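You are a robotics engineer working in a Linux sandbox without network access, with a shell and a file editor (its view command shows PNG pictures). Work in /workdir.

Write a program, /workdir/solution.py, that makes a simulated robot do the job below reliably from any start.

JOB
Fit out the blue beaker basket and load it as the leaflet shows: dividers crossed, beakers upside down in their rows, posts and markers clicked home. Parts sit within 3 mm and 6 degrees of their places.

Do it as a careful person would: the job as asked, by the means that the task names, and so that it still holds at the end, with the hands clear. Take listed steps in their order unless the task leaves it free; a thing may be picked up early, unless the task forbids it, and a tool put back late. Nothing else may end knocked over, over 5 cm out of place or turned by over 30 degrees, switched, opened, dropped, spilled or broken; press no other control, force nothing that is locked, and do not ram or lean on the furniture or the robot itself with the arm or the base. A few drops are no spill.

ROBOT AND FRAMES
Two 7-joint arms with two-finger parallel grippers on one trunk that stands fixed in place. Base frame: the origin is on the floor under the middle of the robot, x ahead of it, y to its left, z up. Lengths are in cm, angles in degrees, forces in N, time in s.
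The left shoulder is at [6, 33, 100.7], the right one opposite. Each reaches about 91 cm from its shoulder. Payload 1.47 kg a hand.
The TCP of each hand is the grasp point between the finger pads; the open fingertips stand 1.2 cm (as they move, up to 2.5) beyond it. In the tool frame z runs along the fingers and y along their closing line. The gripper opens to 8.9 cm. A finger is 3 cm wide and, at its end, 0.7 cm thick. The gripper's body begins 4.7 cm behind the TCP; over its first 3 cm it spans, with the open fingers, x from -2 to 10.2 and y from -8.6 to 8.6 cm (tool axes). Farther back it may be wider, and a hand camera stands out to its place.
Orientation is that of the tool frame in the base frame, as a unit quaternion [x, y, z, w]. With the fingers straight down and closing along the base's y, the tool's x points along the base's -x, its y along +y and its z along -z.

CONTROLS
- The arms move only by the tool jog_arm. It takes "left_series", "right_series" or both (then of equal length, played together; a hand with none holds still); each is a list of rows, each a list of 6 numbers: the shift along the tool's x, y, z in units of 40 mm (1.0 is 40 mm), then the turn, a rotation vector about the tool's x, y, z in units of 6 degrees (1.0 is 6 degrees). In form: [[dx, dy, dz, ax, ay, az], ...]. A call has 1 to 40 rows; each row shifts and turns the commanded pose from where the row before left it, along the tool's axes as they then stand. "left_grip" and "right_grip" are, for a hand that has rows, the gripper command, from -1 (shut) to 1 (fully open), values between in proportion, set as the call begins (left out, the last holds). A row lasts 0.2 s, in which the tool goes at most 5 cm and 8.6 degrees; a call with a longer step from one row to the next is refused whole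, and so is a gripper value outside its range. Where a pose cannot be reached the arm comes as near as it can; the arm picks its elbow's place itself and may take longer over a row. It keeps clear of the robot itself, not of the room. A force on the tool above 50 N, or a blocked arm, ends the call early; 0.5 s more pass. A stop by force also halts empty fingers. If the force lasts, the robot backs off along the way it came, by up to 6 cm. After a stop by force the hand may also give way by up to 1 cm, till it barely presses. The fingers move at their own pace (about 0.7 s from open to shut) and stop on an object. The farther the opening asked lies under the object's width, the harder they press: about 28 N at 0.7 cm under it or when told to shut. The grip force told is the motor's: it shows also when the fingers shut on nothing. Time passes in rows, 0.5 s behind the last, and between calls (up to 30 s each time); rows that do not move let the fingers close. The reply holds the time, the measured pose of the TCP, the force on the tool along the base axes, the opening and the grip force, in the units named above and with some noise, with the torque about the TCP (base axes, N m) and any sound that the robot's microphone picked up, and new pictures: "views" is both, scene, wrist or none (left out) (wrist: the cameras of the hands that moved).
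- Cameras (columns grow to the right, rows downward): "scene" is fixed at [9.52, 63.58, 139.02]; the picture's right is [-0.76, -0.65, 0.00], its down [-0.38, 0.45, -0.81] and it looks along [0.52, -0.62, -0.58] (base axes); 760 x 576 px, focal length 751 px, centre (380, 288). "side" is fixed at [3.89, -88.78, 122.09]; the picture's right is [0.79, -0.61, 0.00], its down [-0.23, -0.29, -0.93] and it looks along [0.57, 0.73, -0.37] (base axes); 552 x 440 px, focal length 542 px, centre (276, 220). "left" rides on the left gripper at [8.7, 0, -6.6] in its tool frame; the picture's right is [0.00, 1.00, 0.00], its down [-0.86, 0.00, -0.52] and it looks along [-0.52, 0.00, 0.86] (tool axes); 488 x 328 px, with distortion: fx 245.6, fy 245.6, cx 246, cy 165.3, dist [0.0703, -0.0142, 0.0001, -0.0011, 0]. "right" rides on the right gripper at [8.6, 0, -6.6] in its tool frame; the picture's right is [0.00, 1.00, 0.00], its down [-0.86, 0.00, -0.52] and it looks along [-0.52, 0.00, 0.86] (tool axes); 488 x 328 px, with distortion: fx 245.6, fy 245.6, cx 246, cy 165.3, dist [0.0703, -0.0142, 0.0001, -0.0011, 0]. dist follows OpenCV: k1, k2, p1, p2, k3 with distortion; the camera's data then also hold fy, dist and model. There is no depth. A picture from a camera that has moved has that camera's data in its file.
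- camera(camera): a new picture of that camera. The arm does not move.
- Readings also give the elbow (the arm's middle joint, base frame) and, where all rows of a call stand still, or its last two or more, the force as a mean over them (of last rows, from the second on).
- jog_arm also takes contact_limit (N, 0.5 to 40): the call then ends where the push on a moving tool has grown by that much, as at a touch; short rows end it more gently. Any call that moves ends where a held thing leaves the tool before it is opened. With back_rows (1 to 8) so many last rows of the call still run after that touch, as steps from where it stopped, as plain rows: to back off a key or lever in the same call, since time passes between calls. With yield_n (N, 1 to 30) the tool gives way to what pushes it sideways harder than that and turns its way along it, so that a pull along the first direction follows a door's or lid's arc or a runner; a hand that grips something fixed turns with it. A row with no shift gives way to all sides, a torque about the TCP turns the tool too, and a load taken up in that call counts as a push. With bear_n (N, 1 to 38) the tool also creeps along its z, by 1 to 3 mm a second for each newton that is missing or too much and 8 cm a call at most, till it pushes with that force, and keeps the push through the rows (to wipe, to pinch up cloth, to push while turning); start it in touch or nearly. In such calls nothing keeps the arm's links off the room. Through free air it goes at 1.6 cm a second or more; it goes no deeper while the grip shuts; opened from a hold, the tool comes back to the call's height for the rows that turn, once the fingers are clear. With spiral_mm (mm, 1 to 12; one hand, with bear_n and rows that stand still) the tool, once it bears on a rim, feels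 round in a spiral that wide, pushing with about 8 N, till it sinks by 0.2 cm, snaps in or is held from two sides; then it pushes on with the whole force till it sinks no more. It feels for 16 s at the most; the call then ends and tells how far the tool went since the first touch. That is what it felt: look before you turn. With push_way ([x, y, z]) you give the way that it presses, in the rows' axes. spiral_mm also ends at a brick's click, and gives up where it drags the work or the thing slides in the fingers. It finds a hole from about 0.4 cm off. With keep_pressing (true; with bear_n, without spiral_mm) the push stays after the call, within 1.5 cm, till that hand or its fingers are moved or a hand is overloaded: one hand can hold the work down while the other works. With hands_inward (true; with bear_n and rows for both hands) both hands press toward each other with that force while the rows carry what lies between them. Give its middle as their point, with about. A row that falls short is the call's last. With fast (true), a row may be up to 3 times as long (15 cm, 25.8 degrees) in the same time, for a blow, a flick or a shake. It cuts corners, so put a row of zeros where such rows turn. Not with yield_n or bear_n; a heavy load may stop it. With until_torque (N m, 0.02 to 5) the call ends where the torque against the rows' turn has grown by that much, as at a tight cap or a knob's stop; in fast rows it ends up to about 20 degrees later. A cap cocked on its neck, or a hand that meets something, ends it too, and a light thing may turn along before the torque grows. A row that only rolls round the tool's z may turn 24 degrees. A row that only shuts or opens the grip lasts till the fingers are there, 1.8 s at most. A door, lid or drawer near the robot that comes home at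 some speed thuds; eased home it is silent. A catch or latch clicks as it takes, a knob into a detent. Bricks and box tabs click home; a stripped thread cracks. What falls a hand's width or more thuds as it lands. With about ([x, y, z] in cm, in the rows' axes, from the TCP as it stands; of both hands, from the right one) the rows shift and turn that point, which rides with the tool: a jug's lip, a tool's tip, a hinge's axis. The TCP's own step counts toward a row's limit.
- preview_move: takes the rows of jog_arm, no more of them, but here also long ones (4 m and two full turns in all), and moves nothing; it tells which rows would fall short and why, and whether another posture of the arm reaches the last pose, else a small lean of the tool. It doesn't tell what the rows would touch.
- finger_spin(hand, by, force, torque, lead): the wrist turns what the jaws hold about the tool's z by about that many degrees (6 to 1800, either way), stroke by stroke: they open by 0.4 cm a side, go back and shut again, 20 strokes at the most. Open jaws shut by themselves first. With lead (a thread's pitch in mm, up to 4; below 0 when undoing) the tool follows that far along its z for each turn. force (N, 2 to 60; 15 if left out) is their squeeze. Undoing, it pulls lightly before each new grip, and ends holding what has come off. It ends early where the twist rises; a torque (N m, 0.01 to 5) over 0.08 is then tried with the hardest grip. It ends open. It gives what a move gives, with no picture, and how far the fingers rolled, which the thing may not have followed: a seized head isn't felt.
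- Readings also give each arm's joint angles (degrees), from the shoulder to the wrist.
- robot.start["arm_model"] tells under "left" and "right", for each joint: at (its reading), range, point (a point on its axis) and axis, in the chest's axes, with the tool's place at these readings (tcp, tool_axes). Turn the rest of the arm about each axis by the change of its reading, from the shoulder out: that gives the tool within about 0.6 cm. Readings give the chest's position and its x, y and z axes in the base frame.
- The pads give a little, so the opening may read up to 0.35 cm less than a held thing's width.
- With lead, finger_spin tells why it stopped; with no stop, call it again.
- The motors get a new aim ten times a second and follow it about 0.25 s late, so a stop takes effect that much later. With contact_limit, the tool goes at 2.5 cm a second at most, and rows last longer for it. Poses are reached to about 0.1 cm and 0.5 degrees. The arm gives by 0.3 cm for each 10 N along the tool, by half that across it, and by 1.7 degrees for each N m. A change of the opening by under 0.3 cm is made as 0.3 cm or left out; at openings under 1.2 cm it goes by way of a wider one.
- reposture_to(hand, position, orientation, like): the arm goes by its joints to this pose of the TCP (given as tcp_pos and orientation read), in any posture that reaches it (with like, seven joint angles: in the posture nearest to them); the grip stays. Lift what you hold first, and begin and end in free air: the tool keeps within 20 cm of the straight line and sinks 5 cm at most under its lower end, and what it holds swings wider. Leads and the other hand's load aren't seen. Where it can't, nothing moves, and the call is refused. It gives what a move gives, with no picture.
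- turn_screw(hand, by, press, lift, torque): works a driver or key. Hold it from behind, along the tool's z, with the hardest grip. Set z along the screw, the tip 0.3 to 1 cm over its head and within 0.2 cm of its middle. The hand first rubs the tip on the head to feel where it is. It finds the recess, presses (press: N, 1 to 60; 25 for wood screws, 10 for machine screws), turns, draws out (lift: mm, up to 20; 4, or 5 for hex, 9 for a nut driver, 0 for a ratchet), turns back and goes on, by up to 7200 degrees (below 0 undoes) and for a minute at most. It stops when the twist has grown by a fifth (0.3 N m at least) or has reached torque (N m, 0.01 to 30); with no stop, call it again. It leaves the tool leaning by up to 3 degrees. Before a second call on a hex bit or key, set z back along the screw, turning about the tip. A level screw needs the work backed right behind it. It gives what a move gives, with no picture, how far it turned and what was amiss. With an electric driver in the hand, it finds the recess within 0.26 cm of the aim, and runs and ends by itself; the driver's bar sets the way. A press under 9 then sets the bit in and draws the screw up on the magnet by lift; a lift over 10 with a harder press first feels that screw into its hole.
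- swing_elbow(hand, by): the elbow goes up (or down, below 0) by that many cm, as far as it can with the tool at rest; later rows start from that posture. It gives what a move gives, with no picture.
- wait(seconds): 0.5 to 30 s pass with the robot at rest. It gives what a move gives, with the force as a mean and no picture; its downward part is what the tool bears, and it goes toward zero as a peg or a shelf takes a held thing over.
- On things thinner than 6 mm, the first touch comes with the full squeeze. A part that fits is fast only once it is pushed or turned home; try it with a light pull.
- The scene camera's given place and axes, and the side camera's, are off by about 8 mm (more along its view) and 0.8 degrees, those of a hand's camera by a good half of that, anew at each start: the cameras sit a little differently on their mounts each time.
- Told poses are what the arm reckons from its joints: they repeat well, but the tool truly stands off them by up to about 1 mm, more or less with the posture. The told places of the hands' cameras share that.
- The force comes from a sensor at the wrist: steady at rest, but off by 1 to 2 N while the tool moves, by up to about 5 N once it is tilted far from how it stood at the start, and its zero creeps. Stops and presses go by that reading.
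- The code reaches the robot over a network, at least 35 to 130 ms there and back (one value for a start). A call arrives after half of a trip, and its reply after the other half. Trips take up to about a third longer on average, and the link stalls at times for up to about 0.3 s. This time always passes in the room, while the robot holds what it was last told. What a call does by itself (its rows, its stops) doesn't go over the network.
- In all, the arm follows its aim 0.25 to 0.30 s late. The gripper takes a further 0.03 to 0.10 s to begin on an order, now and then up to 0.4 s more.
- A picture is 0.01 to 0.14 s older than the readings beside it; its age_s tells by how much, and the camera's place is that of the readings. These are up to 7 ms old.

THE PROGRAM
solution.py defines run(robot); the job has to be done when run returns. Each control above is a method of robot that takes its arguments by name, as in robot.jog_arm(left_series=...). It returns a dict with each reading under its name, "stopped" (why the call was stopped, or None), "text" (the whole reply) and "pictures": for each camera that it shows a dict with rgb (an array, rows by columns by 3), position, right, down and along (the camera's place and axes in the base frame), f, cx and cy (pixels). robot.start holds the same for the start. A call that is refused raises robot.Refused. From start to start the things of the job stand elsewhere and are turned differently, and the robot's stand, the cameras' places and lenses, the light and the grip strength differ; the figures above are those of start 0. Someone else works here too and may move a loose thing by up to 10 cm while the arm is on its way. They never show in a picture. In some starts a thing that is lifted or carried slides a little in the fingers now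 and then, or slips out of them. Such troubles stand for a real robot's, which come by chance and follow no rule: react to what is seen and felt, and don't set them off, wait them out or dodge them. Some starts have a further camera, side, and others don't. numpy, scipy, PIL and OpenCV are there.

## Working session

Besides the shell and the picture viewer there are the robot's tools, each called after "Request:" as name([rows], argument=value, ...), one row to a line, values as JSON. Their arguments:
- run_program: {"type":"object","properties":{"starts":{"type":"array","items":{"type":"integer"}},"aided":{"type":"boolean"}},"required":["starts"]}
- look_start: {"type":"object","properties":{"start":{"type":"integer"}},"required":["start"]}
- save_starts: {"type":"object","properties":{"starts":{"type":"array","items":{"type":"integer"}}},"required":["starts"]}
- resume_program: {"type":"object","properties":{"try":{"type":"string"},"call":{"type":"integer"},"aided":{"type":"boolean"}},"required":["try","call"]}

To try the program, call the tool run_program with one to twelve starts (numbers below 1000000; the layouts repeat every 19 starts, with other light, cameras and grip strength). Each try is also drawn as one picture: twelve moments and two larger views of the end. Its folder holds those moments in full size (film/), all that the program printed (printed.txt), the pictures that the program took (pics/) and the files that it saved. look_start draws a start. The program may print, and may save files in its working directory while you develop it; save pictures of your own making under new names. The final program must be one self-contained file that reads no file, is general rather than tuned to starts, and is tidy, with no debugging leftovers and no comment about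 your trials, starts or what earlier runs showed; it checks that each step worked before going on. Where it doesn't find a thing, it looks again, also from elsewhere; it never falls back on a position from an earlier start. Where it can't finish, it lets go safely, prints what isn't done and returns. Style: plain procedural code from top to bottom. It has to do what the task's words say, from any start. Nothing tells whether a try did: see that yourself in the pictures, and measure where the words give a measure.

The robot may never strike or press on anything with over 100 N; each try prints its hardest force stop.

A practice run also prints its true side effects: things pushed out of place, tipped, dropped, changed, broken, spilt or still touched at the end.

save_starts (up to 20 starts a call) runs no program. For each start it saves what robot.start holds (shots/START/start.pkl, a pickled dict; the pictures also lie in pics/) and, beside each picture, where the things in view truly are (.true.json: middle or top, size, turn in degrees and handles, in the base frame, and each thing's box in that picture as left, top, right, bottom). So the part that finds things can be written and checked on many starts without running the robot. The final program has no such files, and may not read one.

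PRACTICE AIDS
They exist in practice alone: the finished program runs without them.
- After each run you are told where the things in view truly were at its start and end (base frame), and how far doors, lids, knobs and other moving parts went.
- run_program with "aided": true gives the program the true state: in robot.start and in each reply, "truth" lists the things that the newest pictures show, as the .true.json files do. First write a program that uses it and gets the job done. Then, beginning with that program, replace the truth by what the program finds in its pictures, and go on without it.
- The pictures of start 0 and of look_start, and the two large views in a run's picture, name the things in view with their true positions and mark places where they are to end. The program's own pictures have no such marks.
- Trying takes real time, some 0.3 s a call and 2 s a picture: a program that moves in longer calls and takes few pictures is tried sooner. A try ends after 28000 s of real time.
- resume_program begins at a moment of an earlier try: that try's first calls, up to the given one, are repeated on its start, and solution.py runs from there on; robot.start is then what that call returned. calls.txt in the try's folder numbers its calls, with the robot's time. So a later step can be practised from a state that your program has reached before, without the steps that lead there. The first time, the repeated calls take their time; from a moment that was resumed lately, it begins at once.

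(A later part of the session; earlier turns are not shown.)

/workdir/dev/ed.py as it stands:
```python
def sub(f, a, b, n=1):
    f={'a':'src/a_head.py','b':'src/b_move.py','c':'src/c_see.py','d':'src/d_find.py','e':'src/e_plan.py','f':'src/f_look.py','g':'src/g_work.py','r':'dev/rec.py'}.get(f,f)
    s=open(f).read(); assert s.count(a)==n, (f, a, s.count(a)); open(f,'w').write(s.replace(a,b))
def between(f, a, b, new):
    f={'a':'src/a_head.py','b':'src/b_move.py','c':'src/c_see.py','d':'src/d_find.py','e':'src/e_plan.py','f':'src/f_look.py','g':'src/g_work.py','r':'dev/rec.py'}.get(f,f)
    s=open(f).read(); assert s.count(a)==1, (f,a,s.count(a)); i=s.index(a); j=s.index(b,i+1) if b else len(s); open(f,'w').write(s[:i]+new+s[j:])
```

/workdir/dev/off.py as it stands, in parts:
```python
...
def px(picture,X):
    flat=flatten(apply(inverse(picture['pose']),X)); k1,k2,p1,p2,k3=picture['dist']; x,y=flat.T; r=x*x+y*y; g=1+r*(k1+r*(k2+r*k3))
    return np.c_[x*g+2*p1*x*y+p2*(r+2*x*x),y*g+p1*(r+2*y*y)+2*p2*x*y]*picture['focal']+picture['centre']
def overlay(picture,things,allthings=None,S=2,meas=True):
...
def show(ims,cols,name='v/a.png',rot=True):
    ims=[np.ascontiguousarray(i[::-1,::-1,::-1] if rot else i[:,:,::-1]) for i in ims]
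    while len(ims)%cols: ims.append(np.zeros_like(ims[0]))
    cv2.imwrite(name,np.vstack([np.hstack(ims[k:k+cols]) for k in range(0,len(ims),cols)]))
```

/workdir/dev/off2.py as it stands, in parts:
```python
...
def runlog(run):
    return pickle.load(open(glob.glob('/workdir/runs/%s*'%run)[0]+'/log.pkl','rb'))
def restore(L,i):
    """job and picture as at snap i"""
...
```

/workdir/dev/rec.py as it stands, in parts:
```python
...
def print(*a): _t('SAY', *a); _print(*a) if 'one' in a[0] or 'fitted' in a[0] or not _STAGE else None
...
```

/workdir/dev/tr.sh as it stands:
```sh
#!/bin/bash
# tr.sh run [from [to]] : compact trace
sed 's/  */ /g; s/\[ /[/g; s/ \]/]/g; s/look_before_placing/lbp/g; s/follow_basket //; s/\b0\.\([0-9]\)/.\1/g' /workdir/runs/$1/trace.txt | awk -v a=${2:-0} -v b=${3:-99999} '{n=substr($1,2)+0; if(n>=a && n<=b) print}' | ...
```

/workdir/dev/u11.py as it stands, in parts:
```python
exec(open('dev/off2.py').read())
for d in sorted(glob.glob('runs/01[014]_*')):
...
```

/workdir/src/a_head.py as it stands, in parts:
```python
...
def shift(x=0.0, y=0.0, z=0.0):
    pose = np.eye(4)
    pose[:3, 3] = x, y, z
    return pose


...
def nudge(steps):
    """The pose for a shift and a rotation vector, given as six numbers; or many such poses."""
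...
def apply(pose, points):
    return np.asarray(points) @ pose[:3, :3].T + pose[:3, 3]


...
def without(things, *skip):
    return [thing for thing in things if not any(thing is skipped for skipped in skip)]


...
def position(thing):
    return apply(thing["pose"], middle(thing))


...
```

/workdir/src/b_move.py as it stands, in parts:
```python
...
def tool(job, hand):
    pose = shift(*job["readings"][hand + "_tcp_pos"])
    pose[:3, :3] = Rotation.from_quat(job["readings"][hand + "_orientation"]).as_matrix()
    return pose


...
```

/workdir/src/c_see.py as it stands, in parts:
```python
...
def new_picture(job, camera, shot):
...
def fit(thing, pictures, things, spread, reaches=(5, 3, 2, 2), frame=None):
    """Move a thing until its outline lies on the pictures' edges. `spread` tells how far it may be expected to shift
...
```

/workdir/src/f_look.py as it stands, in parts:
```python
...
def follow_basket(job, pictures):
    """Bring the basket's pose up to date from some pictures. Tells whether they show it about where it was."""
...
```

```bash
cd /workdir; dev/tr.sh 014_start9 734 777 | grep -v known | cut -c1-170 | head -50; dev/tr.sh 014_start9 925 950 | grep -v known | cut -c1-170 | head -30
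```

```text
[734 1268s] pics look_around [131, 132, 133, 134]
[734 1268s] fallen green marker pics [131, 132, 133, 134, 127, 128, 129] near [35.5 20.6 74.9] 4.2
[734 1268s] .77 [35.4 20.6 75.2] [-.34 .71 -.61] 
[734 1268s] .77 [35.4 20.5 75.2] [.33 -.71 .62] 
[734 1268s] .69 [35.2 20.6 75.5] [-.03 .47 -.88] 
[734 1268s] fit settle green marker q .95 [.04 .01 -.12 0. 0. -4.65] 
[734 1268s] settled [35.44 20.58 75.05] [-.65 .76 0.] 
[752 1294s] pics look_again [135, 136, 137, 138, 139]
[752 1294s] fallen orange marker pics [127, 128, 129, 130, 123, 124, 125, 126, 135, 136, 137, 138, 139] near [34.8 37.3 86.1] 200
[752 1294s] .10 [61.4 13.6 78.8] [-.11 .37 .92] 
[752 1294s] .10 [61.6 13.7 78.9] [.01 -.35 -.93] 
[752 1294s] .09 [61.4 13.5 79.] [-.11 .19 .98] 
[752 1294s] WORK green marker 2
[752 1294s] TAKE green marker right tilt 43->45 yaw -49->180 w 2.0 cost 4.7(.5) from [35.4 20.6 75.] to [40.2 15.9 77.]
[757 1311s] pic 140 right take
[757 1311s] fit take green marker q .89 [-.09 .13 .04 -.48 -.36 -.43] 
[759 1316s] grip r 1.96 27.5
[764 1325s] pic 141 right lbp
[764 1325s] fit basket q .82 [-.05 -.02 0. 0. 0. -.11] T [-.09 .03 -.03] tilt 0/0
[764 1325s] fit measure_in_hand green marker q .55 [-.27 -0. .5 .01 -1.84 -0.] 
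[765 1328s] glide lead r 10 err [-.08 .09 .31] F [-1.4 -3.2 6.5] w 1.96
[766 1330s] glide click_home r err [-.1 .1 .73] F [-3.3 -5.2 14.1] w 1.96
[767 1331s] glide click_home r err [-.11 .2 1.1] F [-4.3 -6.7 20.1] w 1.96
[768 1332s] glide click_home r err [-.22 .32 1.36] F [-6.7 -7.5 24.3] w 2.0
[769 1334s] glide click_home r err [-.35 .39 1.6] F [-8.7 -8.7 28.8] w 2.04
[769 1334s] SEAT False off [-.28 .38 .14] F [-8.7 -8.7 28.8] []
[773 1339s] grip r .0 22.2
[775 1347s] glide press_home r 35 err [.05 .34 1.79] F [-5.9 -11.4 33.6] w .0
[776 1349s] done press_home False
[776 1349s] TROUBLE put no click
[776 1349s] SAY green marker: no click
[776 1349s] FORGET recover green marker [40.1 15.9 78.1]
[929 1637s] pics look_again [171, 172, 173, 174, 175]
[929 1637s] fallen orange marker pics [165, 166, 167, 161, 162, 163, 164, 171, 172, 173, 174, 175] near [34.8 37.3 86.1] 200
[929 1637s] .13 [60. 5.6 79.6] [-.06 -.43 -.9] 
[929 1637s] .12 [60. 5.7 79.7] [.06 .42 .9] 
[929 1637s] .11 [60.5 5.8 78.9] [.02 .28 .96] 
[929 1637s] WORK green marker 4
[929 1637s] TAKE green marker right tilt 30->60 yaw -150->-1 w 2.0 cost 5.5(.0) from [48.4 31.4 75.4] to [40.3 16.1 77.]
[934 1654s] pic 176 right take
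[934 1654s] fit take green marker q .71 [.02 -.01 .01 0. .01 -.24] 
[935 1658s] glide take r 4 STOP err [-.1 -.09 .46] F [-.1 -.4 2.1] w 3.28
[936 1659s] grip r 1.96 27.6
[942 1670s] pic 177 right lbp
[942 1670s] fit basket q .84 [-.11 -.01 0. 0. 0. .01] T [-.15 .01 -.03] tilt 0/0
[942 1670s] fit measure_in_hand green marker q .64 [-.07 .01 .11 -.01 -.98 -0.] 
[943 1674s] glide lead r 10 err [.1 .01 -.03] F [2.4 -1.5 1.2] w 1.96
[944 1675s] glide click_home r err [.09 .02 .33] F [.8 -4.1 8.6] w 1.96
[945 1677s] ! jog_arm {'heard': 'snap'}
[945 1677s] glide click_home r err [.09 .01 .66] F [-1.6 -7.9 15.2] w 1.96
[945 1677s] SEAT True off [.12 -.01 .1] F [-1.6 -7.9 15.2] ['snap']
[948 1680s] done put None
```

```bash
cd /workdir; cat > dev/ov.py <<'E'
# ov.py cols half scale kind run:idx,... : overlays about a known thing, before and after the in-hand measurement
exec(open('dev/off2.py').read())
cols,half,S,kind=int(sys.argv[1]),int(sys.argv[2]),int(sys.argv[3]),sys.argv[4]
ims=[]
for a in sys.argv[5:]:
    run,idx=a.split(':'); L=runlog(run)
    for i in eval('['+idx+']'):
        job,p=restore(L,i)
        ts=[t for t in job['things'] if kind in t['kind']]
        t=min(ts,key=lambda t:np.linalg.norm(position(t)-p['pose'][:3,3]))
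        u,v=(S*px(p,position(t)[None])[0]).round().astype(int)+1000
        im=np.pad(overlay(p,[t],job['things'],S),((1000,1000),(1000,1000),(0,0)))[v-half*S:v+half*S,u-half*S:u+half*S][::-1,::-1].copy()
        cv2.putText(im,'%s %d'%(run[9:],i),(4,14),0,.45,(0,255,255),1); ims.append(im[::-1,::-1])
show(ims,cols)
E
python dev/ov.py 4 45 4 'green marker' 014_start9:131,132,133,134,140,141,176,177
```

```text
Traceback (most recent call last):
  File "/workdir/dev/ov.py", line 10, in <module>
    t=min(ts,key=lambda t:np.linalg.norm(position(t)-p['pose'][:3,3]))
ValueError: min() iterable argument is empty
```

View /workdir/v/a.png

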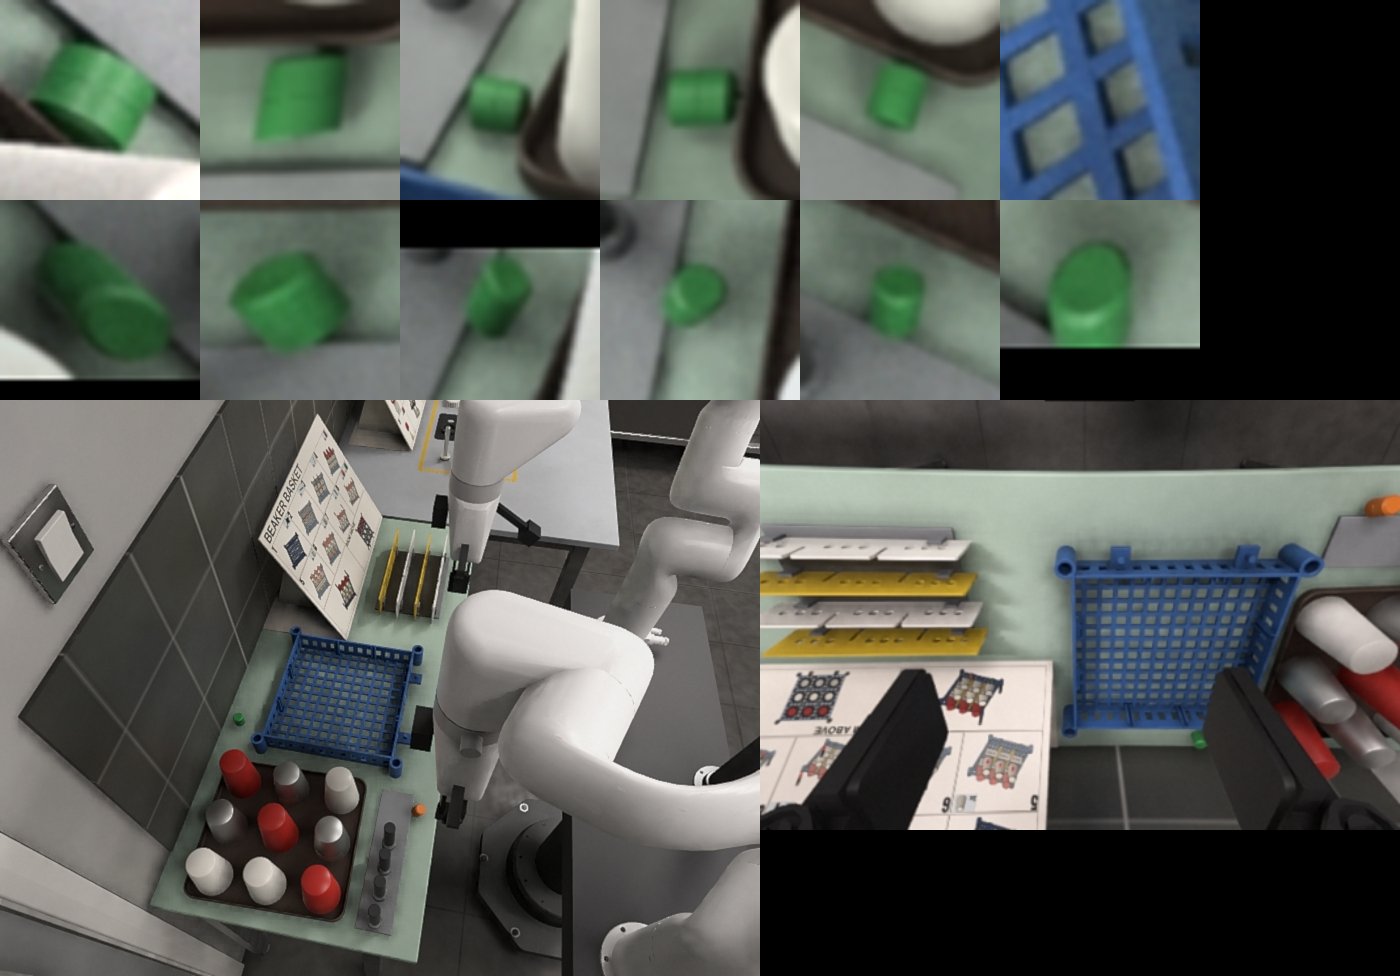

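```bash
cd /workdir; python - <<'E'
exec(open('dev/ed.py').read())
sub('dev/ov.py',"        ts=[t for t in job['things'] if kind in t['kind']]\n","""        j=i
        while not any(kind in t['kind'] for t in job['things']): j+=1; job,_=restore(L,j)
        ts=[t for t in job['things'] if kind in t['kind']]\n""")
E
python dev/ov.py 4 45 4 'green marker' 014_start9:131,132,133,134,140,141,176,177
```

```text
(no output)
```

View /workdir/v/a.png

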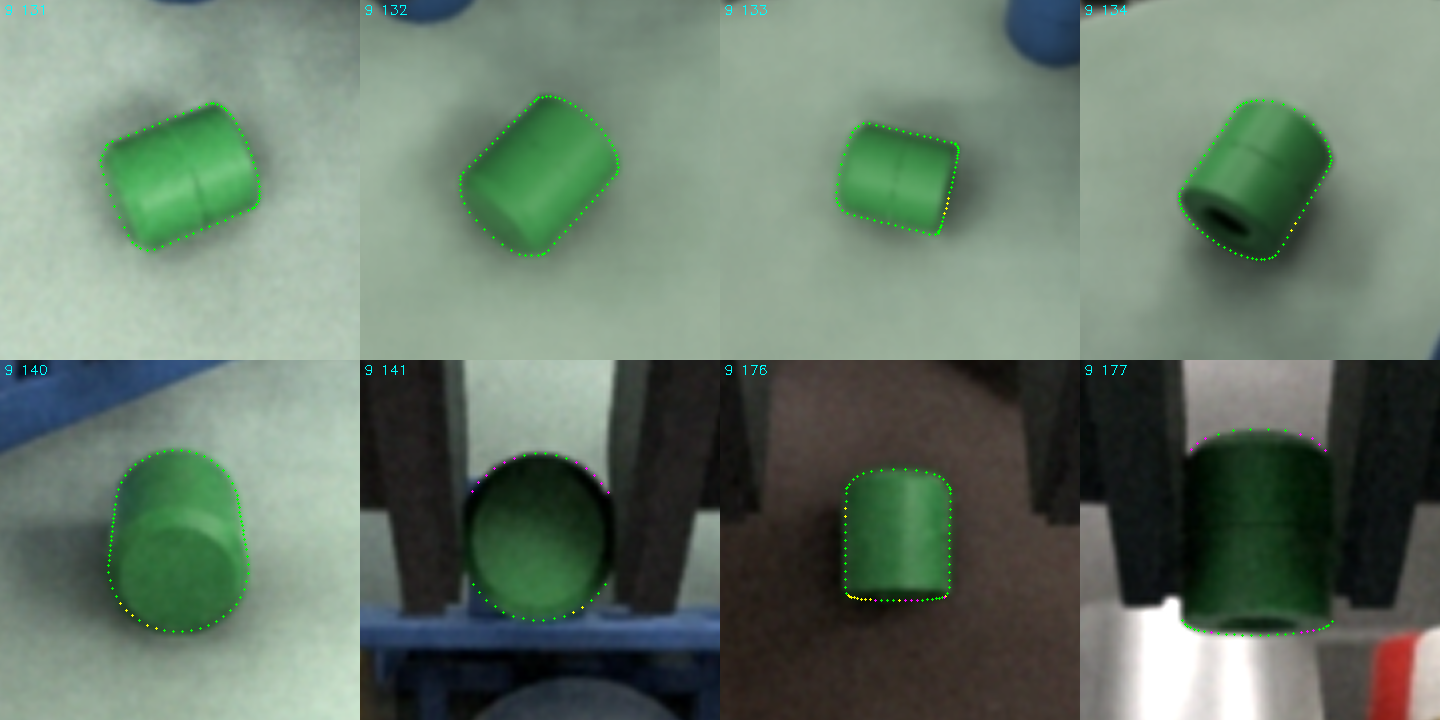

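```bash
cd /workdir; for d in runs/01[04]_*; do echo $d; dev/tr.sh ${d#runs/} | grep -E 'measure_in_hand (orange|green)|SEAT|TAKE' | awk '/TAKE/{m=($0~/marker/)} m&&!/TAKE/{sub(/^\[[0-9]* [0-9]*s\] /,""); sub(/fit measure_in_hand /,""); printf "%s%s", $0, (/SEAT/?"\n":" ")}' | cut -c1-150; done; for d in runs/01[04]_*; do dev/tr.sh ${d#runs/} | grep -E 'measure_in_hand post' | sed 's/.*post q//' | cut -c1-80 | head -4; done
```

```text
runs/010_start19
orange marker q .80 [-.17 -0. .14 .01 -.09 .01]  SEAT True off [.14 -.06 -.08] F [-4.4 5.8 17.4] ['snap']
green marker q .80 [-.2 0. .29 -0. -.07 -0.]  SEAT True off [.12 -.01 -.1] F [-5.9 -4.4 20.5] ['snap']
runs/010_start30
runs/010_start35
orange marker q .80 [-.13 0. .04 -.01 -.07 -0.]  SEAT True off [.22 .1 -.16] F [-1.7 -3.9 8.7] ['snap']
green marker q .81 [-.18 0. .17 -.02 -.04 -.01]  SEAT True off [.17 0. -.15] F [-2.8 -7.7 16.5] ['snap']
runs/010_start37
orange marker q .76 [.05 0. -.15 -.01 .1 0.]  SEAT True off [-.02 .04 -.09] F [-1.1 -6.3 16.7] ['snap']
green marker q .52 [.02 -0. .06 .01 .01 -0.]  SEAT True off [.12 .08 .08] F [-1.7 -7.5 17.] ['snap']
runs/014_start14
orange marker q .79 [.05 0. -.04 -.01 -.29 -0.]  SEAT True off [0. .07 -.04] F [-8.3 -6.4 22.8] ['snap']
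green marker q .77 [.13 0. -.03 -.01 .17 -0.]  SEAT True off [.08 .12 .04] F [-3.7 -6.1 16.7] ['snap']
runs/014_start18
orange marker q .53 [.1 -0. -.11 .01 1.07 -0.]  SEAT True off [.11 .06 -.04] F [-2.9 -5.7 11.8] ['snap']
green marker q .76 [.03 -0. -.05 .01 .41 -0.]  SEAT True off [-.01 -.03 -.14] F [-2.5 6.4 18.9] ['snap']
runs/014_start2
orange marker q .69 [.08 0. -.08 0. .67 0.]  SEAT True off [.22 -.03 -.32] F [-3.8 4.5 14.9] ['snap']
runs/014_start3
green marker q .46 [-0. -0. -.03 .01 -.01 -0.]  green marker q .46 [-.05 -0. -.23 .01 -.03 -0.]  SEAT False off [-.02 .02 .98] F [1.8 1.3 -.6] []
green marker q .47 [0. -0. -.01 .01 -0. -0.]  green marker q .52 [.02 -0. -.34 .01 .05 -0.]  SEAT False off [.03 .07 .99] F [1. .8 0.] []
green marker q .45 [.06 -0. -.04 .01 -.06 -0.]  green marker q .51 [.11 -0. -.18 .02 -1.27 .01]  SEAT True off [.15 .27 .19] F [.2 -5.2 22.2] ['snap']
runs/014_start7
orange marker q .79 [.04 0. -.04 -0. -.81 -0.]  SEAT False off [.31 -.08 .97] F [.3 -.1 .2] []
orange marker q .75 [-.11 0. .03 -0. 1.64 -0.]  SEAT False off [-.03 .06 1.09] F [.4 -.4 .8] []
orange marker q .70 [0. -.01 .01 .01 1.71 0.]  SEAT True off [.11 .01 -0.] F [-1.5 -2.3 11.9] ['snap']
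runs/014_start9
green marker q .66 [.35 0. -.04 -.01 .41 0.]  SEAT False off [-.07 -.01 1.38] F [-.4 -.1 -.3] []
green marker q .70 [.08 -0. -.08 0. .1 -.01]  SEAT False off [.08 .06 1.47] F [-1. .4 1.6] []
green marker q .67 [-.13 0. .12 -.01 .22 0.]  SEAT False off [.24 -.5 .31] F [-13.1 6.5 38.9] []
green marker q .61 [.16 -0. .31 -.01 .05 -.01]  green marker q .64 [.03 -0. -.03 -.01 -.08 -.01]  SEAT False off [.43 .01 -.78] F [-6.9 4.5 30.4] []
green marker q .55 [-.27 -0. .5 .01 -1.84 -0.]  SEAT False off [-.28 .38 .14] F [-8.7 -8.7 28.8] []
green marker q .65 [-.13 -0. -.04 .01 .53 -0.]  green marker q .64 [-.07 .01 .11 -.01 -.98 -0.]  SEAT True off [.12 -.01 .1] F [-1.6 -7.9 15.2] ['snap
 .66 [.06 -.01 -.09 .06 .57 -.02] 
 .65 [-.02 -0. .02 .02 .03 -.01] 
 .76 [.03 -0. .05 0. .08 -0.] 
 .76 [-.02 -0. -.05 -0. .14 0.] 
 .00 [-0. 0. 0. -0. -0. 0.] 
 .00 [0. 0. 0. -0. -0. -0.] 
 .89 [-.01 -.02 .17 .04 -.84 .13] 
 .79 [.12 -.01 -.22 .03 .51 -.01] 
 .75 [-0. .01 -.06 -.12 1.23 0.] 
 .72 [.06 .01 -.08 -.09 1.12 0.] T [.09 .08 .03] tilt 0/1
 .79 [.05 .01 -.13 -.1 .59 -0.] T [.06 .05 .06] tilt 1/1
 .34 [-.01 .01 -0. -.03 -.31 -.01] 
 .11 [-.12 0. -.3 .01 .09 0.] 
 .75 [-.05 -0. -.01 .03 1. -0.] 
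 .74 [.06 -.01 -.07 .15 .62 .01] T [.02 -.01 .03] tilt 1/0
 .71 [-.03 .01 .19 -.16 .14 .07] 
 .70 [-.01 -0. 0. -.03 .2 .02] 
 .79 [0. -.01 -.06 .14 .83 -0.] 
 .79 [-.06 -0. .04 .02 .36 0.] 
 .76 [.08 -.01 -.21 -.02 .41 .01] T [.05 .14 .15] tilt 0/0
 .77 [-0. -.01 -0. .05 .15 -.02] T [.01 .13 .14] tilt 0/0
 .75 [-.11 -0. .1 .02 .44 -.01] T [-.05 -.01 .04] tilt 0/0
 .81 [.12 -.03 -.04 .29 .86 -.02] 
 .79 [.12 -.01 -.15 .02 .51 -.01] 
 .71 [.08 .01 -.08 -.06 .74 0.] 
 .79 [.05 .01 -.06 -.1 .72 .01] T [.05 .04 .01] tilt 0/1
 .78 [-.03 -.01 .02 .12 .15 -0.] T [-.04 .07 0.] tilt 1/0
 .74 [.03 -0. -.2 .01 .56 -0.] T [.02 .16 .15] tilt 0/1
 .74 [-.06 0. -.04 -.01 1.21 0.] 
 .69 [.06 -.01 -.26 .1 .93 -0.] 
 .64 [.17 -.01 -.27 .03 1.05 -.01] T [-0. .15 .21] tilt 0/1
 .70 [.11 -.02 -.26 .15 .17 -.06] 
 .80 [.05 -.02 -.08 .26 .55 -.03] 
 .76 [-.01 -0. -.08 .05 .83 -0.] T [.04 .03 .06] tilt 0/1
 .80 [.07 -.02 -.06 .23 .62 -.01] T [-.02 -.03 .03] tilt 0/0
 .73 [.11 -.02 -.19 .11 .31 -.05] 
 .77 [-0. -.01 -.01 .01 .12 -0.] 
 .77 [-.08 .01 .05 -.1 .27 .05] 
 .72 [.09 -0. -.07 -.03 .72 -0.] 
```

```bash
cd /workdir; dev/tr.sh 014_start3 1100 1140 | grep -v known | cut -c1-150 | head -48; dev/tr.sh 014_start7 573 604 | grep -v known | cut -c1-150 | head -32
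```

```text
[1100 2004s] pic 199 left finish
[1100 2004s] fit basket q .62 [-.09 .04 0. 0. 0. -0.] T [-.11 .08 -.02] tilt 0/0
[1100 2004s] fit finish steel beaker q .86 [-.03 -0. 0. 0. 0. 0.] T [-0. .03 -.02] tilt 180/180
[1100 2004s] done put None
[1100 2004s] WORK green marker 1
[1100 2004s] TAKE green marker right tilt 5->5 yaw -170->-179 w 2.0 cost 1.7(.5) from [34. 13.9 75.2] to [37.4 11.8 77.]
[1108 2018s] pic 200 right take
[1108 2018s] fit take green marker q .78 [-.05 .06 0. 0. 0. 0.] 
[1110 2024s] grip r 2.0 27.8
[1115 2027s] pic 201 right lbp
[1115 2027s] fit basket q .67 [.08 -.06 0. 0. 0. -.04] T [-.02 .02 -.02] tilt 0/0
[1115 2027s] fit measure_in_hand green marker q .46 [-0. -0. -.03 .01 -.01 -0.] 
[1115 2027s] fit measure_in_hand green marker q .46 [-.05 -0. -.23 .01 -.03 -0.] 
[1116 2031s] glide lead r 10 STOP err [-.01 .01 .68] F [1.8 1.3 -.6] w 2.0
[1116 2031s] SEAT False off [-.02 .02 .98] F [1.8 1.3 -.6] []
[1119 2032s] pic 202 right lbp
[1119 2032s] fit basket q .67 [-.04 -.03 0. 0. 0. -.05] T [-.06 -.01 -.02] tilt 0/0
[1119 2032s] fit measure_in_hand green marker q .47 [0. -0. -.01 .01 -0. -0.] 
[1119 2032s] fit measure_in_hand green marker q .52 [.02 -0. -.34 .01 .05 -0.] 
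[1120 2036s] glide lead r 10 STOP err [.02 .08 .68] F [1. .8 0.] w 2.0
[1120 2036s] SEAT False off [.03 .07 .99] F [1. .8 0.] []
[1123 2038s] pic 203 right lbp
[1123 2038s] fit basket q .71 [.06 .02 0. 0. 0. .01] T [-0. .01 -.02] tilt 0/0
[1126 2042s] pic 204 left lbp
[1126 2042s] fit measure_in_hand green marker q .45 [.06 -0. -.04 .01 -.06 -0.] 
[1126 2042s] fit measure_in_hand green marker q .51 [.11 -0. -.18 .02 -1.27 .01] 
[1127 2046s] glide lead r 10 err [.01 -.02 .02] F [2.8 .8 -.6] w 2.0
[1128 2047s] glide click_home r err [.03 .02 .45] F [.4 -3.5 9.2] w 2.0
[1129 2048s] glide click_home r err [.06 .1 .87] F [.1 -4.2 15.6] w 2.0
[1130 2050s] ! jog_arm {'heard': 'snap'}
[1130 2050s] glide click_home r err [.12 .26 1.23] F [.2 -5.2 22.2] w 2.0
[1130 2050s] SEAT True off [.15 .27 .19] F [.2 -5.2 22.2] ['snap']
[1133 2053s] done put None
[573 1008s] pics look_around [88, 89, 90, 91]
[573 1008s] fallen orange marker pics [88, 89, 90, 91, 84, 85, 86] near [43.1 2.7 75.2] 4.2
[573 1008s] .91 [43.1 2.7 75.2] [.01 -0. 1.] 
[573 1008s] .90 [43.1 2.7 75.2] [.01 -0. 1.] 
[573 1008s] .90 [43.1 2.7 75.2] [.01 -0. 1.] 
[573 1008s] fit settle orange marker q .90 [0. 0. -.01 0. 0. 1.3] 
[573 1008s] settled [43.08 2.66 75.16] [0. 0. 1.] 
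[573 1008s] WORK orange marker 2
[573 1008s] TAKE orange marker right tilt 9->10 yaw 10->1 w 2.0 cost 1.4(.5) from [43.1 2.7 75.2] to [48.6 -1.9 77.]
[581 1030s] pic 92 right take
[581 1030s] fit take orange marker q .89 [-.01 -.02 -.01 .03 .09 -.01] 
[583 1035s] grip r 1.99 27.8
[587 1039s] pic 93 right lbp
[587 1039s] fit basket q .91 [-.04 .01 0. 0. 0. -.01] T [-.01 -.03 .02] tilt 0/0
[587 1039s] fit measure_in_hand orange marker q .79 [.04 0. -.04 -0. -.81 -0.] 
[588 1043s] glide lead r 10 STOP err [.29 -.07 .67] F [.3 -.1 .2] w 1.99
[588 1043s] SEAT False off [.31 -.08 .97] F [.3 -.1 .2] []
[591 1045s] pic 94 right lbp
[591 1045s] fit basket q .89 [-.04 -.01 0. 0. 0. .16] T [-.05 -.04 .02] tilt 0/0
[591 1045s] fit measure_in_hand orange marker q .75 [-.11 0. .03 -0. 1.64 -0.] 
[592 1048s] glide lead r 10 STOP err [-.03 .06 .79] F [.4 -.4 .8] w 1.99
[592 1048s] SEAT False off [-.03 .06 1.09] F [.4 -.4 .8] []
[595 1050s] pic 95 right lbp
[595 1050s] fit basket q .88 [.01 -.01 0. 0. 0. -.09] T [-.04 -.05 .02] tilt 0/0
[598 1054s] pic 96 left lbp
[598 1054s] fit measure_in_hand orange marker q .70 [0. -.01 .01 .01 1.71 0.] 
[599 1058s] glide lead r 10 err [.1 -.02 .08] F [2.6 1.1 .9] w 1.99
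[600 1060s] glide click_home r err [.06 -.01 .26] F [1.5 0. 5.] w 1.99
[601 1061s] ! jog_arm {'heard': 'snap'}
[601 1061s] glide click_home r err [.1 0. .59] F [-1.5 -2.3 11.9] w 1.99
[601 1061s] SEAT True off [.11 .01 -0.] F [-1.5 -2.3 11.9] ['snap']
[604 1065s] done put None
```

```bash
cd /workdir; for d in runs/01[014]_*; do dev/tr.sh ${d#runs/} | awk '/TAKE/{k=$4" "$5; if($4=="post")k="post"} /glide lead . 10/{l=$0; sub(/.*10 /,"",l); sub(/ w .*/,"",l)} /SEAT/&&(k~/post|marker/){s=$0; sub(/.*SEAT /,"",s); print k, l, "=>", s}'; done | sed 's/orange //; s/green //' | python -c "
import sys,re
import numpy as np
R={}
for l in sys.stdin:
    n=[float(x) for x in re.findall(r'-?\d*\.\d*',l)]
    R.setdefault((l.split()[0],'True' in l),[]).append((round(n[2]+.3,2),n[5],n[8],n[11]))
for k,v in R.items():
    v=np.array(sorted(v)); print(k,len(v)); print(' first',v[:,0].tolist()); print(' end',sorted(v[:,2].tolist())); print(' F',sorted(v[:,3].round().astype(int).tolist()))
"; grep -h press_home runs/01*/trace.txt | grep -v glide
```

```text
('post', False) 28
 first [2.25, 2.26, 2.28, 2.3, 2.3, 2.31, 2.32, 2.33, 2.34, 2.36, 2.36, 2.36, 2.36, 2.37, 2.38, 2.39, 2.39, 2.39, 2.4, 2.43, 2.45, 2.45, 2.48, 2.51, 2.61, 2.68, 2.7, 4.33]
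 end [2.25, 2.26, 2.27, 2.3, 2.3, 2.31, 2.32, 2.33, 2.35, 2.36, 2.36, 2.36, 2.36, 2.37, 2.38, 2.39, 2.39, 2.4, 2.4, 2.43, 2.45, 2.46, 2.48, 2.51, 2.61, 2.69, 2.71, 4.24]
 F [-1, -1, -1, 0, 0, 0, 0, 0, 0, 0, 0, 0, 0, 0, 0, 0, 0, 0, 0, 0, 0, 1, 1, 1, 1, 1, 1, 1]
('post', True) 60
 first [0.17, 0.18, 0.18, 0.19, 0.19, 0.2, 0.2, 0.21, 0.21, 0.21, 0.21, 0.22, 0.22, 0.22, 0.23, 0.23, 0.23, 0.23, 0.23, 0.24, 0.24, 0.25, 0.26, 0.26, 0.26, 0.27, 0.27, 0.27, 0.27, 0.27, 0.28, 0.28, 0.29, 0.29, 0.29, 0.29, 0.3, 0.3, 0.31, 0.32, 0.32, 0.34, 0.34, 0.35, 0.35, 0.36, 0.37, 0.37, 0.37, 0.38, 0.39, 0.43, 0.46, 0.48, 0.5, 0.53, 2.37, 2.37, 2.46, 2.64]
 end [-0.21, -0.14, -0.12, -0.1, -0.09, -0.03, -0.02, -0.02, -0.0, 0.0, 0.01, 0.01, 0.01, 0.01, 0.02, 0.02, 0.03, 0.03, 0.03, 0.04, 0.04, 0.04, 0.04, 0.04, 0.05, 0.05, 0.05, 0.05, 0.06, 0.06, 0.06, 0.06, 0.07, 0.07, 0.07, 0.07, 0.07, 0.08, 0.08, 0.08, 0.08, 0.08, 0.08, 0.08, 0.08, 0.09, 0.09, 0.1, 0.11, 0.11, 0.12, 0.13, 0.13, 0.15, 0.19, 0.2, 0.22, 0.3, 0.33, 0.36]
 F [15, 15, 15, 16, 16, 16, 16, 16, 16, 17, 17, 17, 17, 17, 18, 18, 18, 18, 18, 18, 18, 18, 18, 19, 19, 19, 19, 19, 19, 19, 19, 20, 20, 20, 20, 20, 20, 20, 20, 20, 20, 20, 20, 20, 20, 21, 21, 21, 21, 21, 21, 21, 22, 22, 22, 23, 24, 24, 25, 25]
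('marker', True) 18
 first [0.13, 0.15, 0.18, 0.21, 0.24, 0.25, 0.27, 0.27, 0.29, 0.32, 0.38, 0.41, 0.43, 0.66, 0.73, 0.83, 0.84, 0.84]
 end [-0.32, -0.2, -0.18, -0.16, -0.15, -0.14, -0.1, -0.09, -0.09, -0.08, -0.08, -0.04, -0.04, -0.0, 0.04, 0.08, 0.1, 0.19]
 F [9, 12, 12, 15, 15, 16, 16, 17, 17, 17, 17, 17, 18, 19, 20, 22, 22, 23]
('marker', False) 15
 first [0.61, 0.97, 0.98, 0.98, 1.09, 1.1, 1.19, 1.19, 1.21, 1.23, 1.32, 1.38, 1.47, 1.49, 1.51]
 end [-0.82, -0.78, 0.14, 0.31, 0.97, 0.98, 0.99, 0.99, 1.09, 1.1, 1.21, 1.38, 1.39, 1.47, 1.49]
 F [-1, 0, 0, 0, 1, 1, 1, 2, 2, 2, 10, 29, 30, 39, 44]
[761 1300s]  done press_home False
[776 1349s]  done press_home False
```

```bash
cd /workdir; cat > dev/u12.py <<'E'
exec(open('dev/off2.py').read())
res={}
for d in sorted(glob.glob('runs/01[014]_*')):
    run=d[5:]; L=runlog(run)
    for i,e in enumerate(L[2]):
        if e['who']!='look_before_placing' or L[2][i-1]['who']!='take': continue
        job,p=restore(L,i); h=p['camera']; t=job['held'][h]
        if t is None or t['kind']!='post' or 'fallen' in t: continue
        c=[x for x in p['truth'] if x['name']=='stacking post' and np.linalg.norm(position(t)-x['centre'])<1.5]
        B=[x for x in p['truth'] if x['name']=='beaker basket']
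        if not c or not B: continue
        follow_basket(job,[p]); be=apply(job['basket']['pose'],(-.35,0,2.2))-B[0]['centre']
        R=tool(job,h)[:3,:3]; frame=tool(job,h)@shift(z=1.2); o=without(job['things'],t)
        for name,sp in (('none',None),('now',(0.3,0.03,0.5,0.3,1.5,0.3)),('x.1',(0.1,0.03,0.5,0.3,1.5,0.3)),('x.04',(0.04,0.03,0.5,0.3,1.5,0.3)),('x.04,a.5',(0.04,0.03,0.5,0.3,.5,0.3)),('x.02,a.3',(0.02,0.02,0.5,0.2,.3,0.3))):
            tt=dict(t)
            if sp: fit(tt,[p],o,sp,(10,6,3,2),frame)
            res.setdefault(name,[]).append(np.r_[(position(tt)-c[0]['centre'])@R,(position(tt)-c[0]['centre']-be)@R,(apply(tt['pose'],(0,0,0))-position(tt))@R[:,:2]-(0,0)])
for k,v in res.items():
    v=np.array(v); print(k,len(v),'mean',v.mean(0),'sd',v.std(0))
E
python dev/u12.py
```

```text
none 23 mean [-0.06  0.01  0.01 -0.06  0.01  0.    0.17 -0.  ] sd [0.08 0.05 0.05 0.07 0.07 0.04 0.54 0.  ]
now 23 mean [ 0.02  0.01 -0.09  0.01  0.02 -0.1   0.23  0.  ] sd [0.09 0.05 0.09 0.08 0.07 0.1  0.53 0.01]
x.1 23 mean [-0.01  0.01 -0.05 -0.02  0.02 -0.06  0.24  0.  ] sd [0.08 0.05 0.07 0.06 0.07 0.07 0.53 0.01]
x.04 23 mean [-0.02  0.01 -0.04 -0.03  0.02 -0.05  0.25  0.  ] sd [0.08 0.05 0.07 0.06 0.07 0.07 0.53 0.01]
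x.04,a.5 23 mean [-0.03  0.01 -0.02 -0.04  0.02 -0.03  0.2   0.  ] sd [0.08 0.05 0.09 0.07 0.07 0.09 0.54 0.01]
x.02,a.3 23 mean [-0.05  0.01 -0.   -0.06  0.02 -0.01  0.18  0.  ] sd [0.08 0.05 0.1  0.07 0.07 0.1  0.54 0.01]
```

```bash
cd /workdir; for d in runs/01[014]_*; do dev/tr.sh ${d#runs/} | awk -v r=${d#runs/} '/TAKE/{k=$4; y=$0; sub(/.*yaw /,"",y); sub(/ w .*/,"",y); h=$5; to=$0; sub(/.* to /,"",to)} /measure_in_hand/{m=$0; sub(/.* q /,"",m); sub(/ T .*/,"",m)} /glide lead . 10/{l=$0; sub(/.*err /,"",l); sub(/ F .*/,"",l)} /SEAT False/&&(k~/post/){s=$0; sub(/.*off /,"",s); sub(/ F .*/,"",s); print r, h, y, to, "err", l, "off", s, "m", m}'; done | cut -c5-170
```

```text
start19 right 10->-50 [75.6 -17.9 76.] err [.12 .05 1.98] off [.02 .09 2.27] m .66 [.06 -.01 -.09 .06 .57 -.02] 
start19 left 60->10 [75.5 8.3 76.] err [-.01 -.06 1.96] off [-.02 -.05 2.26] m .76 [.03 -0. .05 0. .08 -0.] 
start30 right 10->-40 [80.2 -13.3 76.] err [-7.25 -5. 4.03] off [-7.55 -4.5 4.24] m .00 [0. 0. 0. -0. -0. -0.] 
start35 left 140->130 [39.4 3.4 76.] err [-.02 -.06 2.06] off [.02 -.09 2.36] m .79 [.05 .01 -.13 -.1 .59 -0.]
start37 right 110->80 [27.9 -17.4 76.] err [-.06 -.18 2.] off [-.06 -.22 2.3] m .74 [.06 -.01 -.07 .15 .62 .01]
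start37 right 110->80 [27.9 -17.4 76.] err [-.02 .01 1.95] off [.02 .01 2.25] m .74 [-.07 .01 .05 -.08 .02 -.01]
start37 right -120->-130 [28.2 8.9 76.] err [.18 .14 2.15] off [.2 .24 2.45] m .78 [.03 .01 -.04 -.05 .8 -0.]
start30 left -70->-120 [54.2 -13. 76.] err [.11 .01 2.02] off [.12 .1 2.32] m .77 [.06 0. -.03 -.1 .66 0.]
start35 right 20->-90 [65.4 -22.8 76.] err [.02 .17 2.13] off [.04 .21 2.43] m .71 [.18 .01 -.15 -.1 .94 .05] 
start35 right 20->-90 [65.4 -22.8 76.] err [-.01 .15 2.38] off [-.02 .12 2.69] m .78 [.1 -.02 -.23 .06 .06 -.03] 
start40 left -60->-120 [44.3 -8.2 76.] err [.09 -.01 2.06] off [.07 -.01 2.36] m .79 [.05 -0. -.08 .07 .64 -0.]
start40 left -60->-100 [44.3 18.1 76.] err [.14 .18 2.18] off [.14 .23 2.48] m .77 [.12 .01 -.2 .08 .42 0.]
start45 left 120->-50 [75.2 -8.2 76.] err [.09 .02 2.01] off [.07 -.02 2.31] m .60 [.04 -.02 -.07 .06 .26 -.02] 
start45 left -140->171 [49.6 -8.7 76.] err [.11 -.16 2.4] off [.25 -.14 2.71] m .56 [.16 -.01 -.36 .05 1.47 -0.]
start47 left -60->-129 [39. -3.2 76.] err [-.09 .16 2.08] off [-.07 .15 2.38] m .74 [.07 -0. -.04 .06 .32 0.]
start14 right 20->-70 [70.5 -13. 76.] err [.25 .03 2.06] off [.28 .04 2.36] m .71 [-.03 .01 .19 -.16 .14 .07] 
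start14 left 120->110 [70.4 13.4 76.] err [-.12 -.17 2.09] off [-.05 -.18 2.39] m .79 [0. -.01 -.06 .14 .83 -0.] 
start14 left 120->80 [43.8 13.3 76.] err [-0. -.01 2.04] off [.02 -.06 2.35] m .79 [.08 .01 -.1 -.11 .61 0.]
start18 left -110->-90 [54.5 -17.5 76.] err [-.02 .19 2.] off [-.03 .19 2.3] m .76 [.08 -.01 -.21 -.02 .41 .01]
start18 left -110->-90 [54.5 -17.5 76.] err [.06 .05 2.06] off [.06 .08 2.36] m .77 [-0. -.01 -0. .05 .15 -.02]
start18 right -50->-80 [28.2 -17.6 76.] err [.05 -.08 2.09] off [.03 -.02 2.4] m .79 [.06 -0. -.06 -.03 .45 0.] 
start18 right -40->-50 [28.1 8.7 76.] err [-.06 .15 2.1] off [-.12 .19 2.4] m .78 [.08 -.02 -.01 .19 1.23 -.01]
start2 left -60->-119 [44.3 -8.2 76.] err [.23 -.2 2.15] off [.25 -.09 2.46] m .79 [.05 .01 -.06 -.1 .72 .01]
start3 left -80->-120 [39. 18.3 76.] err [.14 .14 2.21] off [.15 .21 2.51] m .64 [.17 -.01 -.27 .03 1.05 -.01]
start3 left -80->-120 [39. 18.3 76.] err [.05 .07 2.31] off [.08 .09 2.61] m .65 [-.01 -0. -.07 -.04 .23 -0.]
start9 left -90->-90 [65.3 -3.1 76.] err [-.04 -.04 2.09] off [-.02 .02 2.39] m .73 [.11 -.02 -.19 .11 .31 -.05] 
start9 left -90->-90 [65.3 -3.1 76.] err [0. .02 2.07] off [.03 .03 2.37] m .77 [-0. -.01 -.01 .01 .12 -0.] 
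start9 left -60->-79 [65. 23.2 76.] err [-.16 .14 2.03] off [-.15 .21 2.33] m .72 [.09 -0. -.07 -.03 .72 -0.] 
```

```bash
cd /workdir; cat > dev/fk.py <<'E'
exec(open('dev/off2.py').read())
def joints(start,hand,angles):
    m=start['arm_model'][hand]; T=np.eye(4); out=[]
    for at,pt,ax,a in zip(m['at'],m['point'],m['axis'],angles):
        out.append((apply(T,pt)+start['chest position'],T[:3,:3]@ax))
        T=T@shift(*pt)@nudge(np.r_[0,0,0,np.array(ax)*(a-at)])@shift(*-np.array(pt))
    return out,apply(T,m['tcp'])+start['chest position']
if __name__=='__main__' and len(sys.argv)>3:
    L=runlog(sys.argv[1]); r=L[1][int(sys.argv[3])-1][2]; h=sys.argv[2]
    print(r['text'][:300]); print(r[h+'_joint angles'],r[h+'_tcp_pos'],Rotation.from_quat(r[h+'_orientation']).as_matrix().T)
    J,t=joints(L[0],h,r[h+'_joint angles'])
    for p,a in J: print(p,a)
    print(t); job,_=restore(L,20); print(job['table']['pose'][:3,3])
E
python dev/fk.py 014_start3 left 352; grep -h "grip [lr] [1-9]" runs/01[014]*/trace.txt | awk '{print int($NF)}' | sort -n | uniq -c; ls runs/014_start3/film | head -20
```

```text
clock: 569.7
left_tcp_pos: [65.02, 45.96, 89.86]
left_orientation: [-0.313, 0.901, -0.287, -0.095]
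left_ft_force: [-0.2, 0.3, 0.1]
left_wrist_torque: [0.0, -0.06, 0.03]
left_width: 7.4
left_grasp_force: 0.0
left_joint angles: [-50.5, 47.6, 41.0, 74.7, 4.6, 76.8, -160.4]
left_elbow: [24.12, 49.59, 11
[-50.5, 47.6, 41.0, 74.7, 4.6, 76.8, -160.4] [65.02, 45.96, 89.86] [[-0.79 -0.51  0.35]
 [-0.62  0.64 -0.46]
 [ 0.01 -0.58 -0.82]]
[  5.99  33.01 100.71] [ 0.  0. -1.]
[  5.99  33.01 100.71] [-0.77  0.64  0.  ]
[ 19.75  49.71 120.47] [-0.47 -0.57 -0.67]
[ 24.1   49.58 117.55] [-0.3   0.82 -0.48]
[ 57.58  58.23 111.42] [-0.92 -0.13  0.36]
[ 57.58  58.23 111.42] [-0.32  0.77 -0.55]
[ 64.86  54.66 102.13] [-0.01  0.57  0.82]
[64.98 46.05 89.88]
[30.26 48.95 73.98]
      9 22
      8 23
     12 25
     31 26
    163 27
     73 28
00_0s.png
01_52s.png
02_111s.png
03_188s.png
04_300s.png
05_466s.png
06_729s.png
07_900s.png
08_1110s.png
09_1375s.png
10_1701s.png
11_2099s.png
```

```bash
cd /workdir; cat > dev/u13.py <<'E'
exec(open('dev/off2.py').read())
L=runlog('014_start3'); job,_=restore(L,20)
ims=[]
for cam in ('scene','side'):
    if cam not in L[0]['pictures']: continue
    p=new_picture({**job,'balance':{}},cam,L[0]['pictures'][cam]); im=np.ascontiguousarray(L[0]['pictures'][cam]['rgb'])
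    W=74.26
    def ln(a,b,c):
        P=px(p,np.linspace(a,b,20)).astype(np.int32); cv2.polylines(im,[P],False,c,1)
    for z in (74,90,110,130): ln((W,-50,z),(W,80,z),(255,0,0))
    for y in (-50,0,49,60,70): ln((W,y,74),(W,y,130),(255,255,0))
    ln((66.3,46.9,90),(66.1,64.3,114.6),(0,255,255))
    ims.append(np.pad(im,((0,576-im.shape[0]),(0,0),(0,0))))
cv2.imwrite('v/a.png',np.hstack(ims)[:,:,::-1])
E
python dev/u13.py
```

```text
(no output)
```

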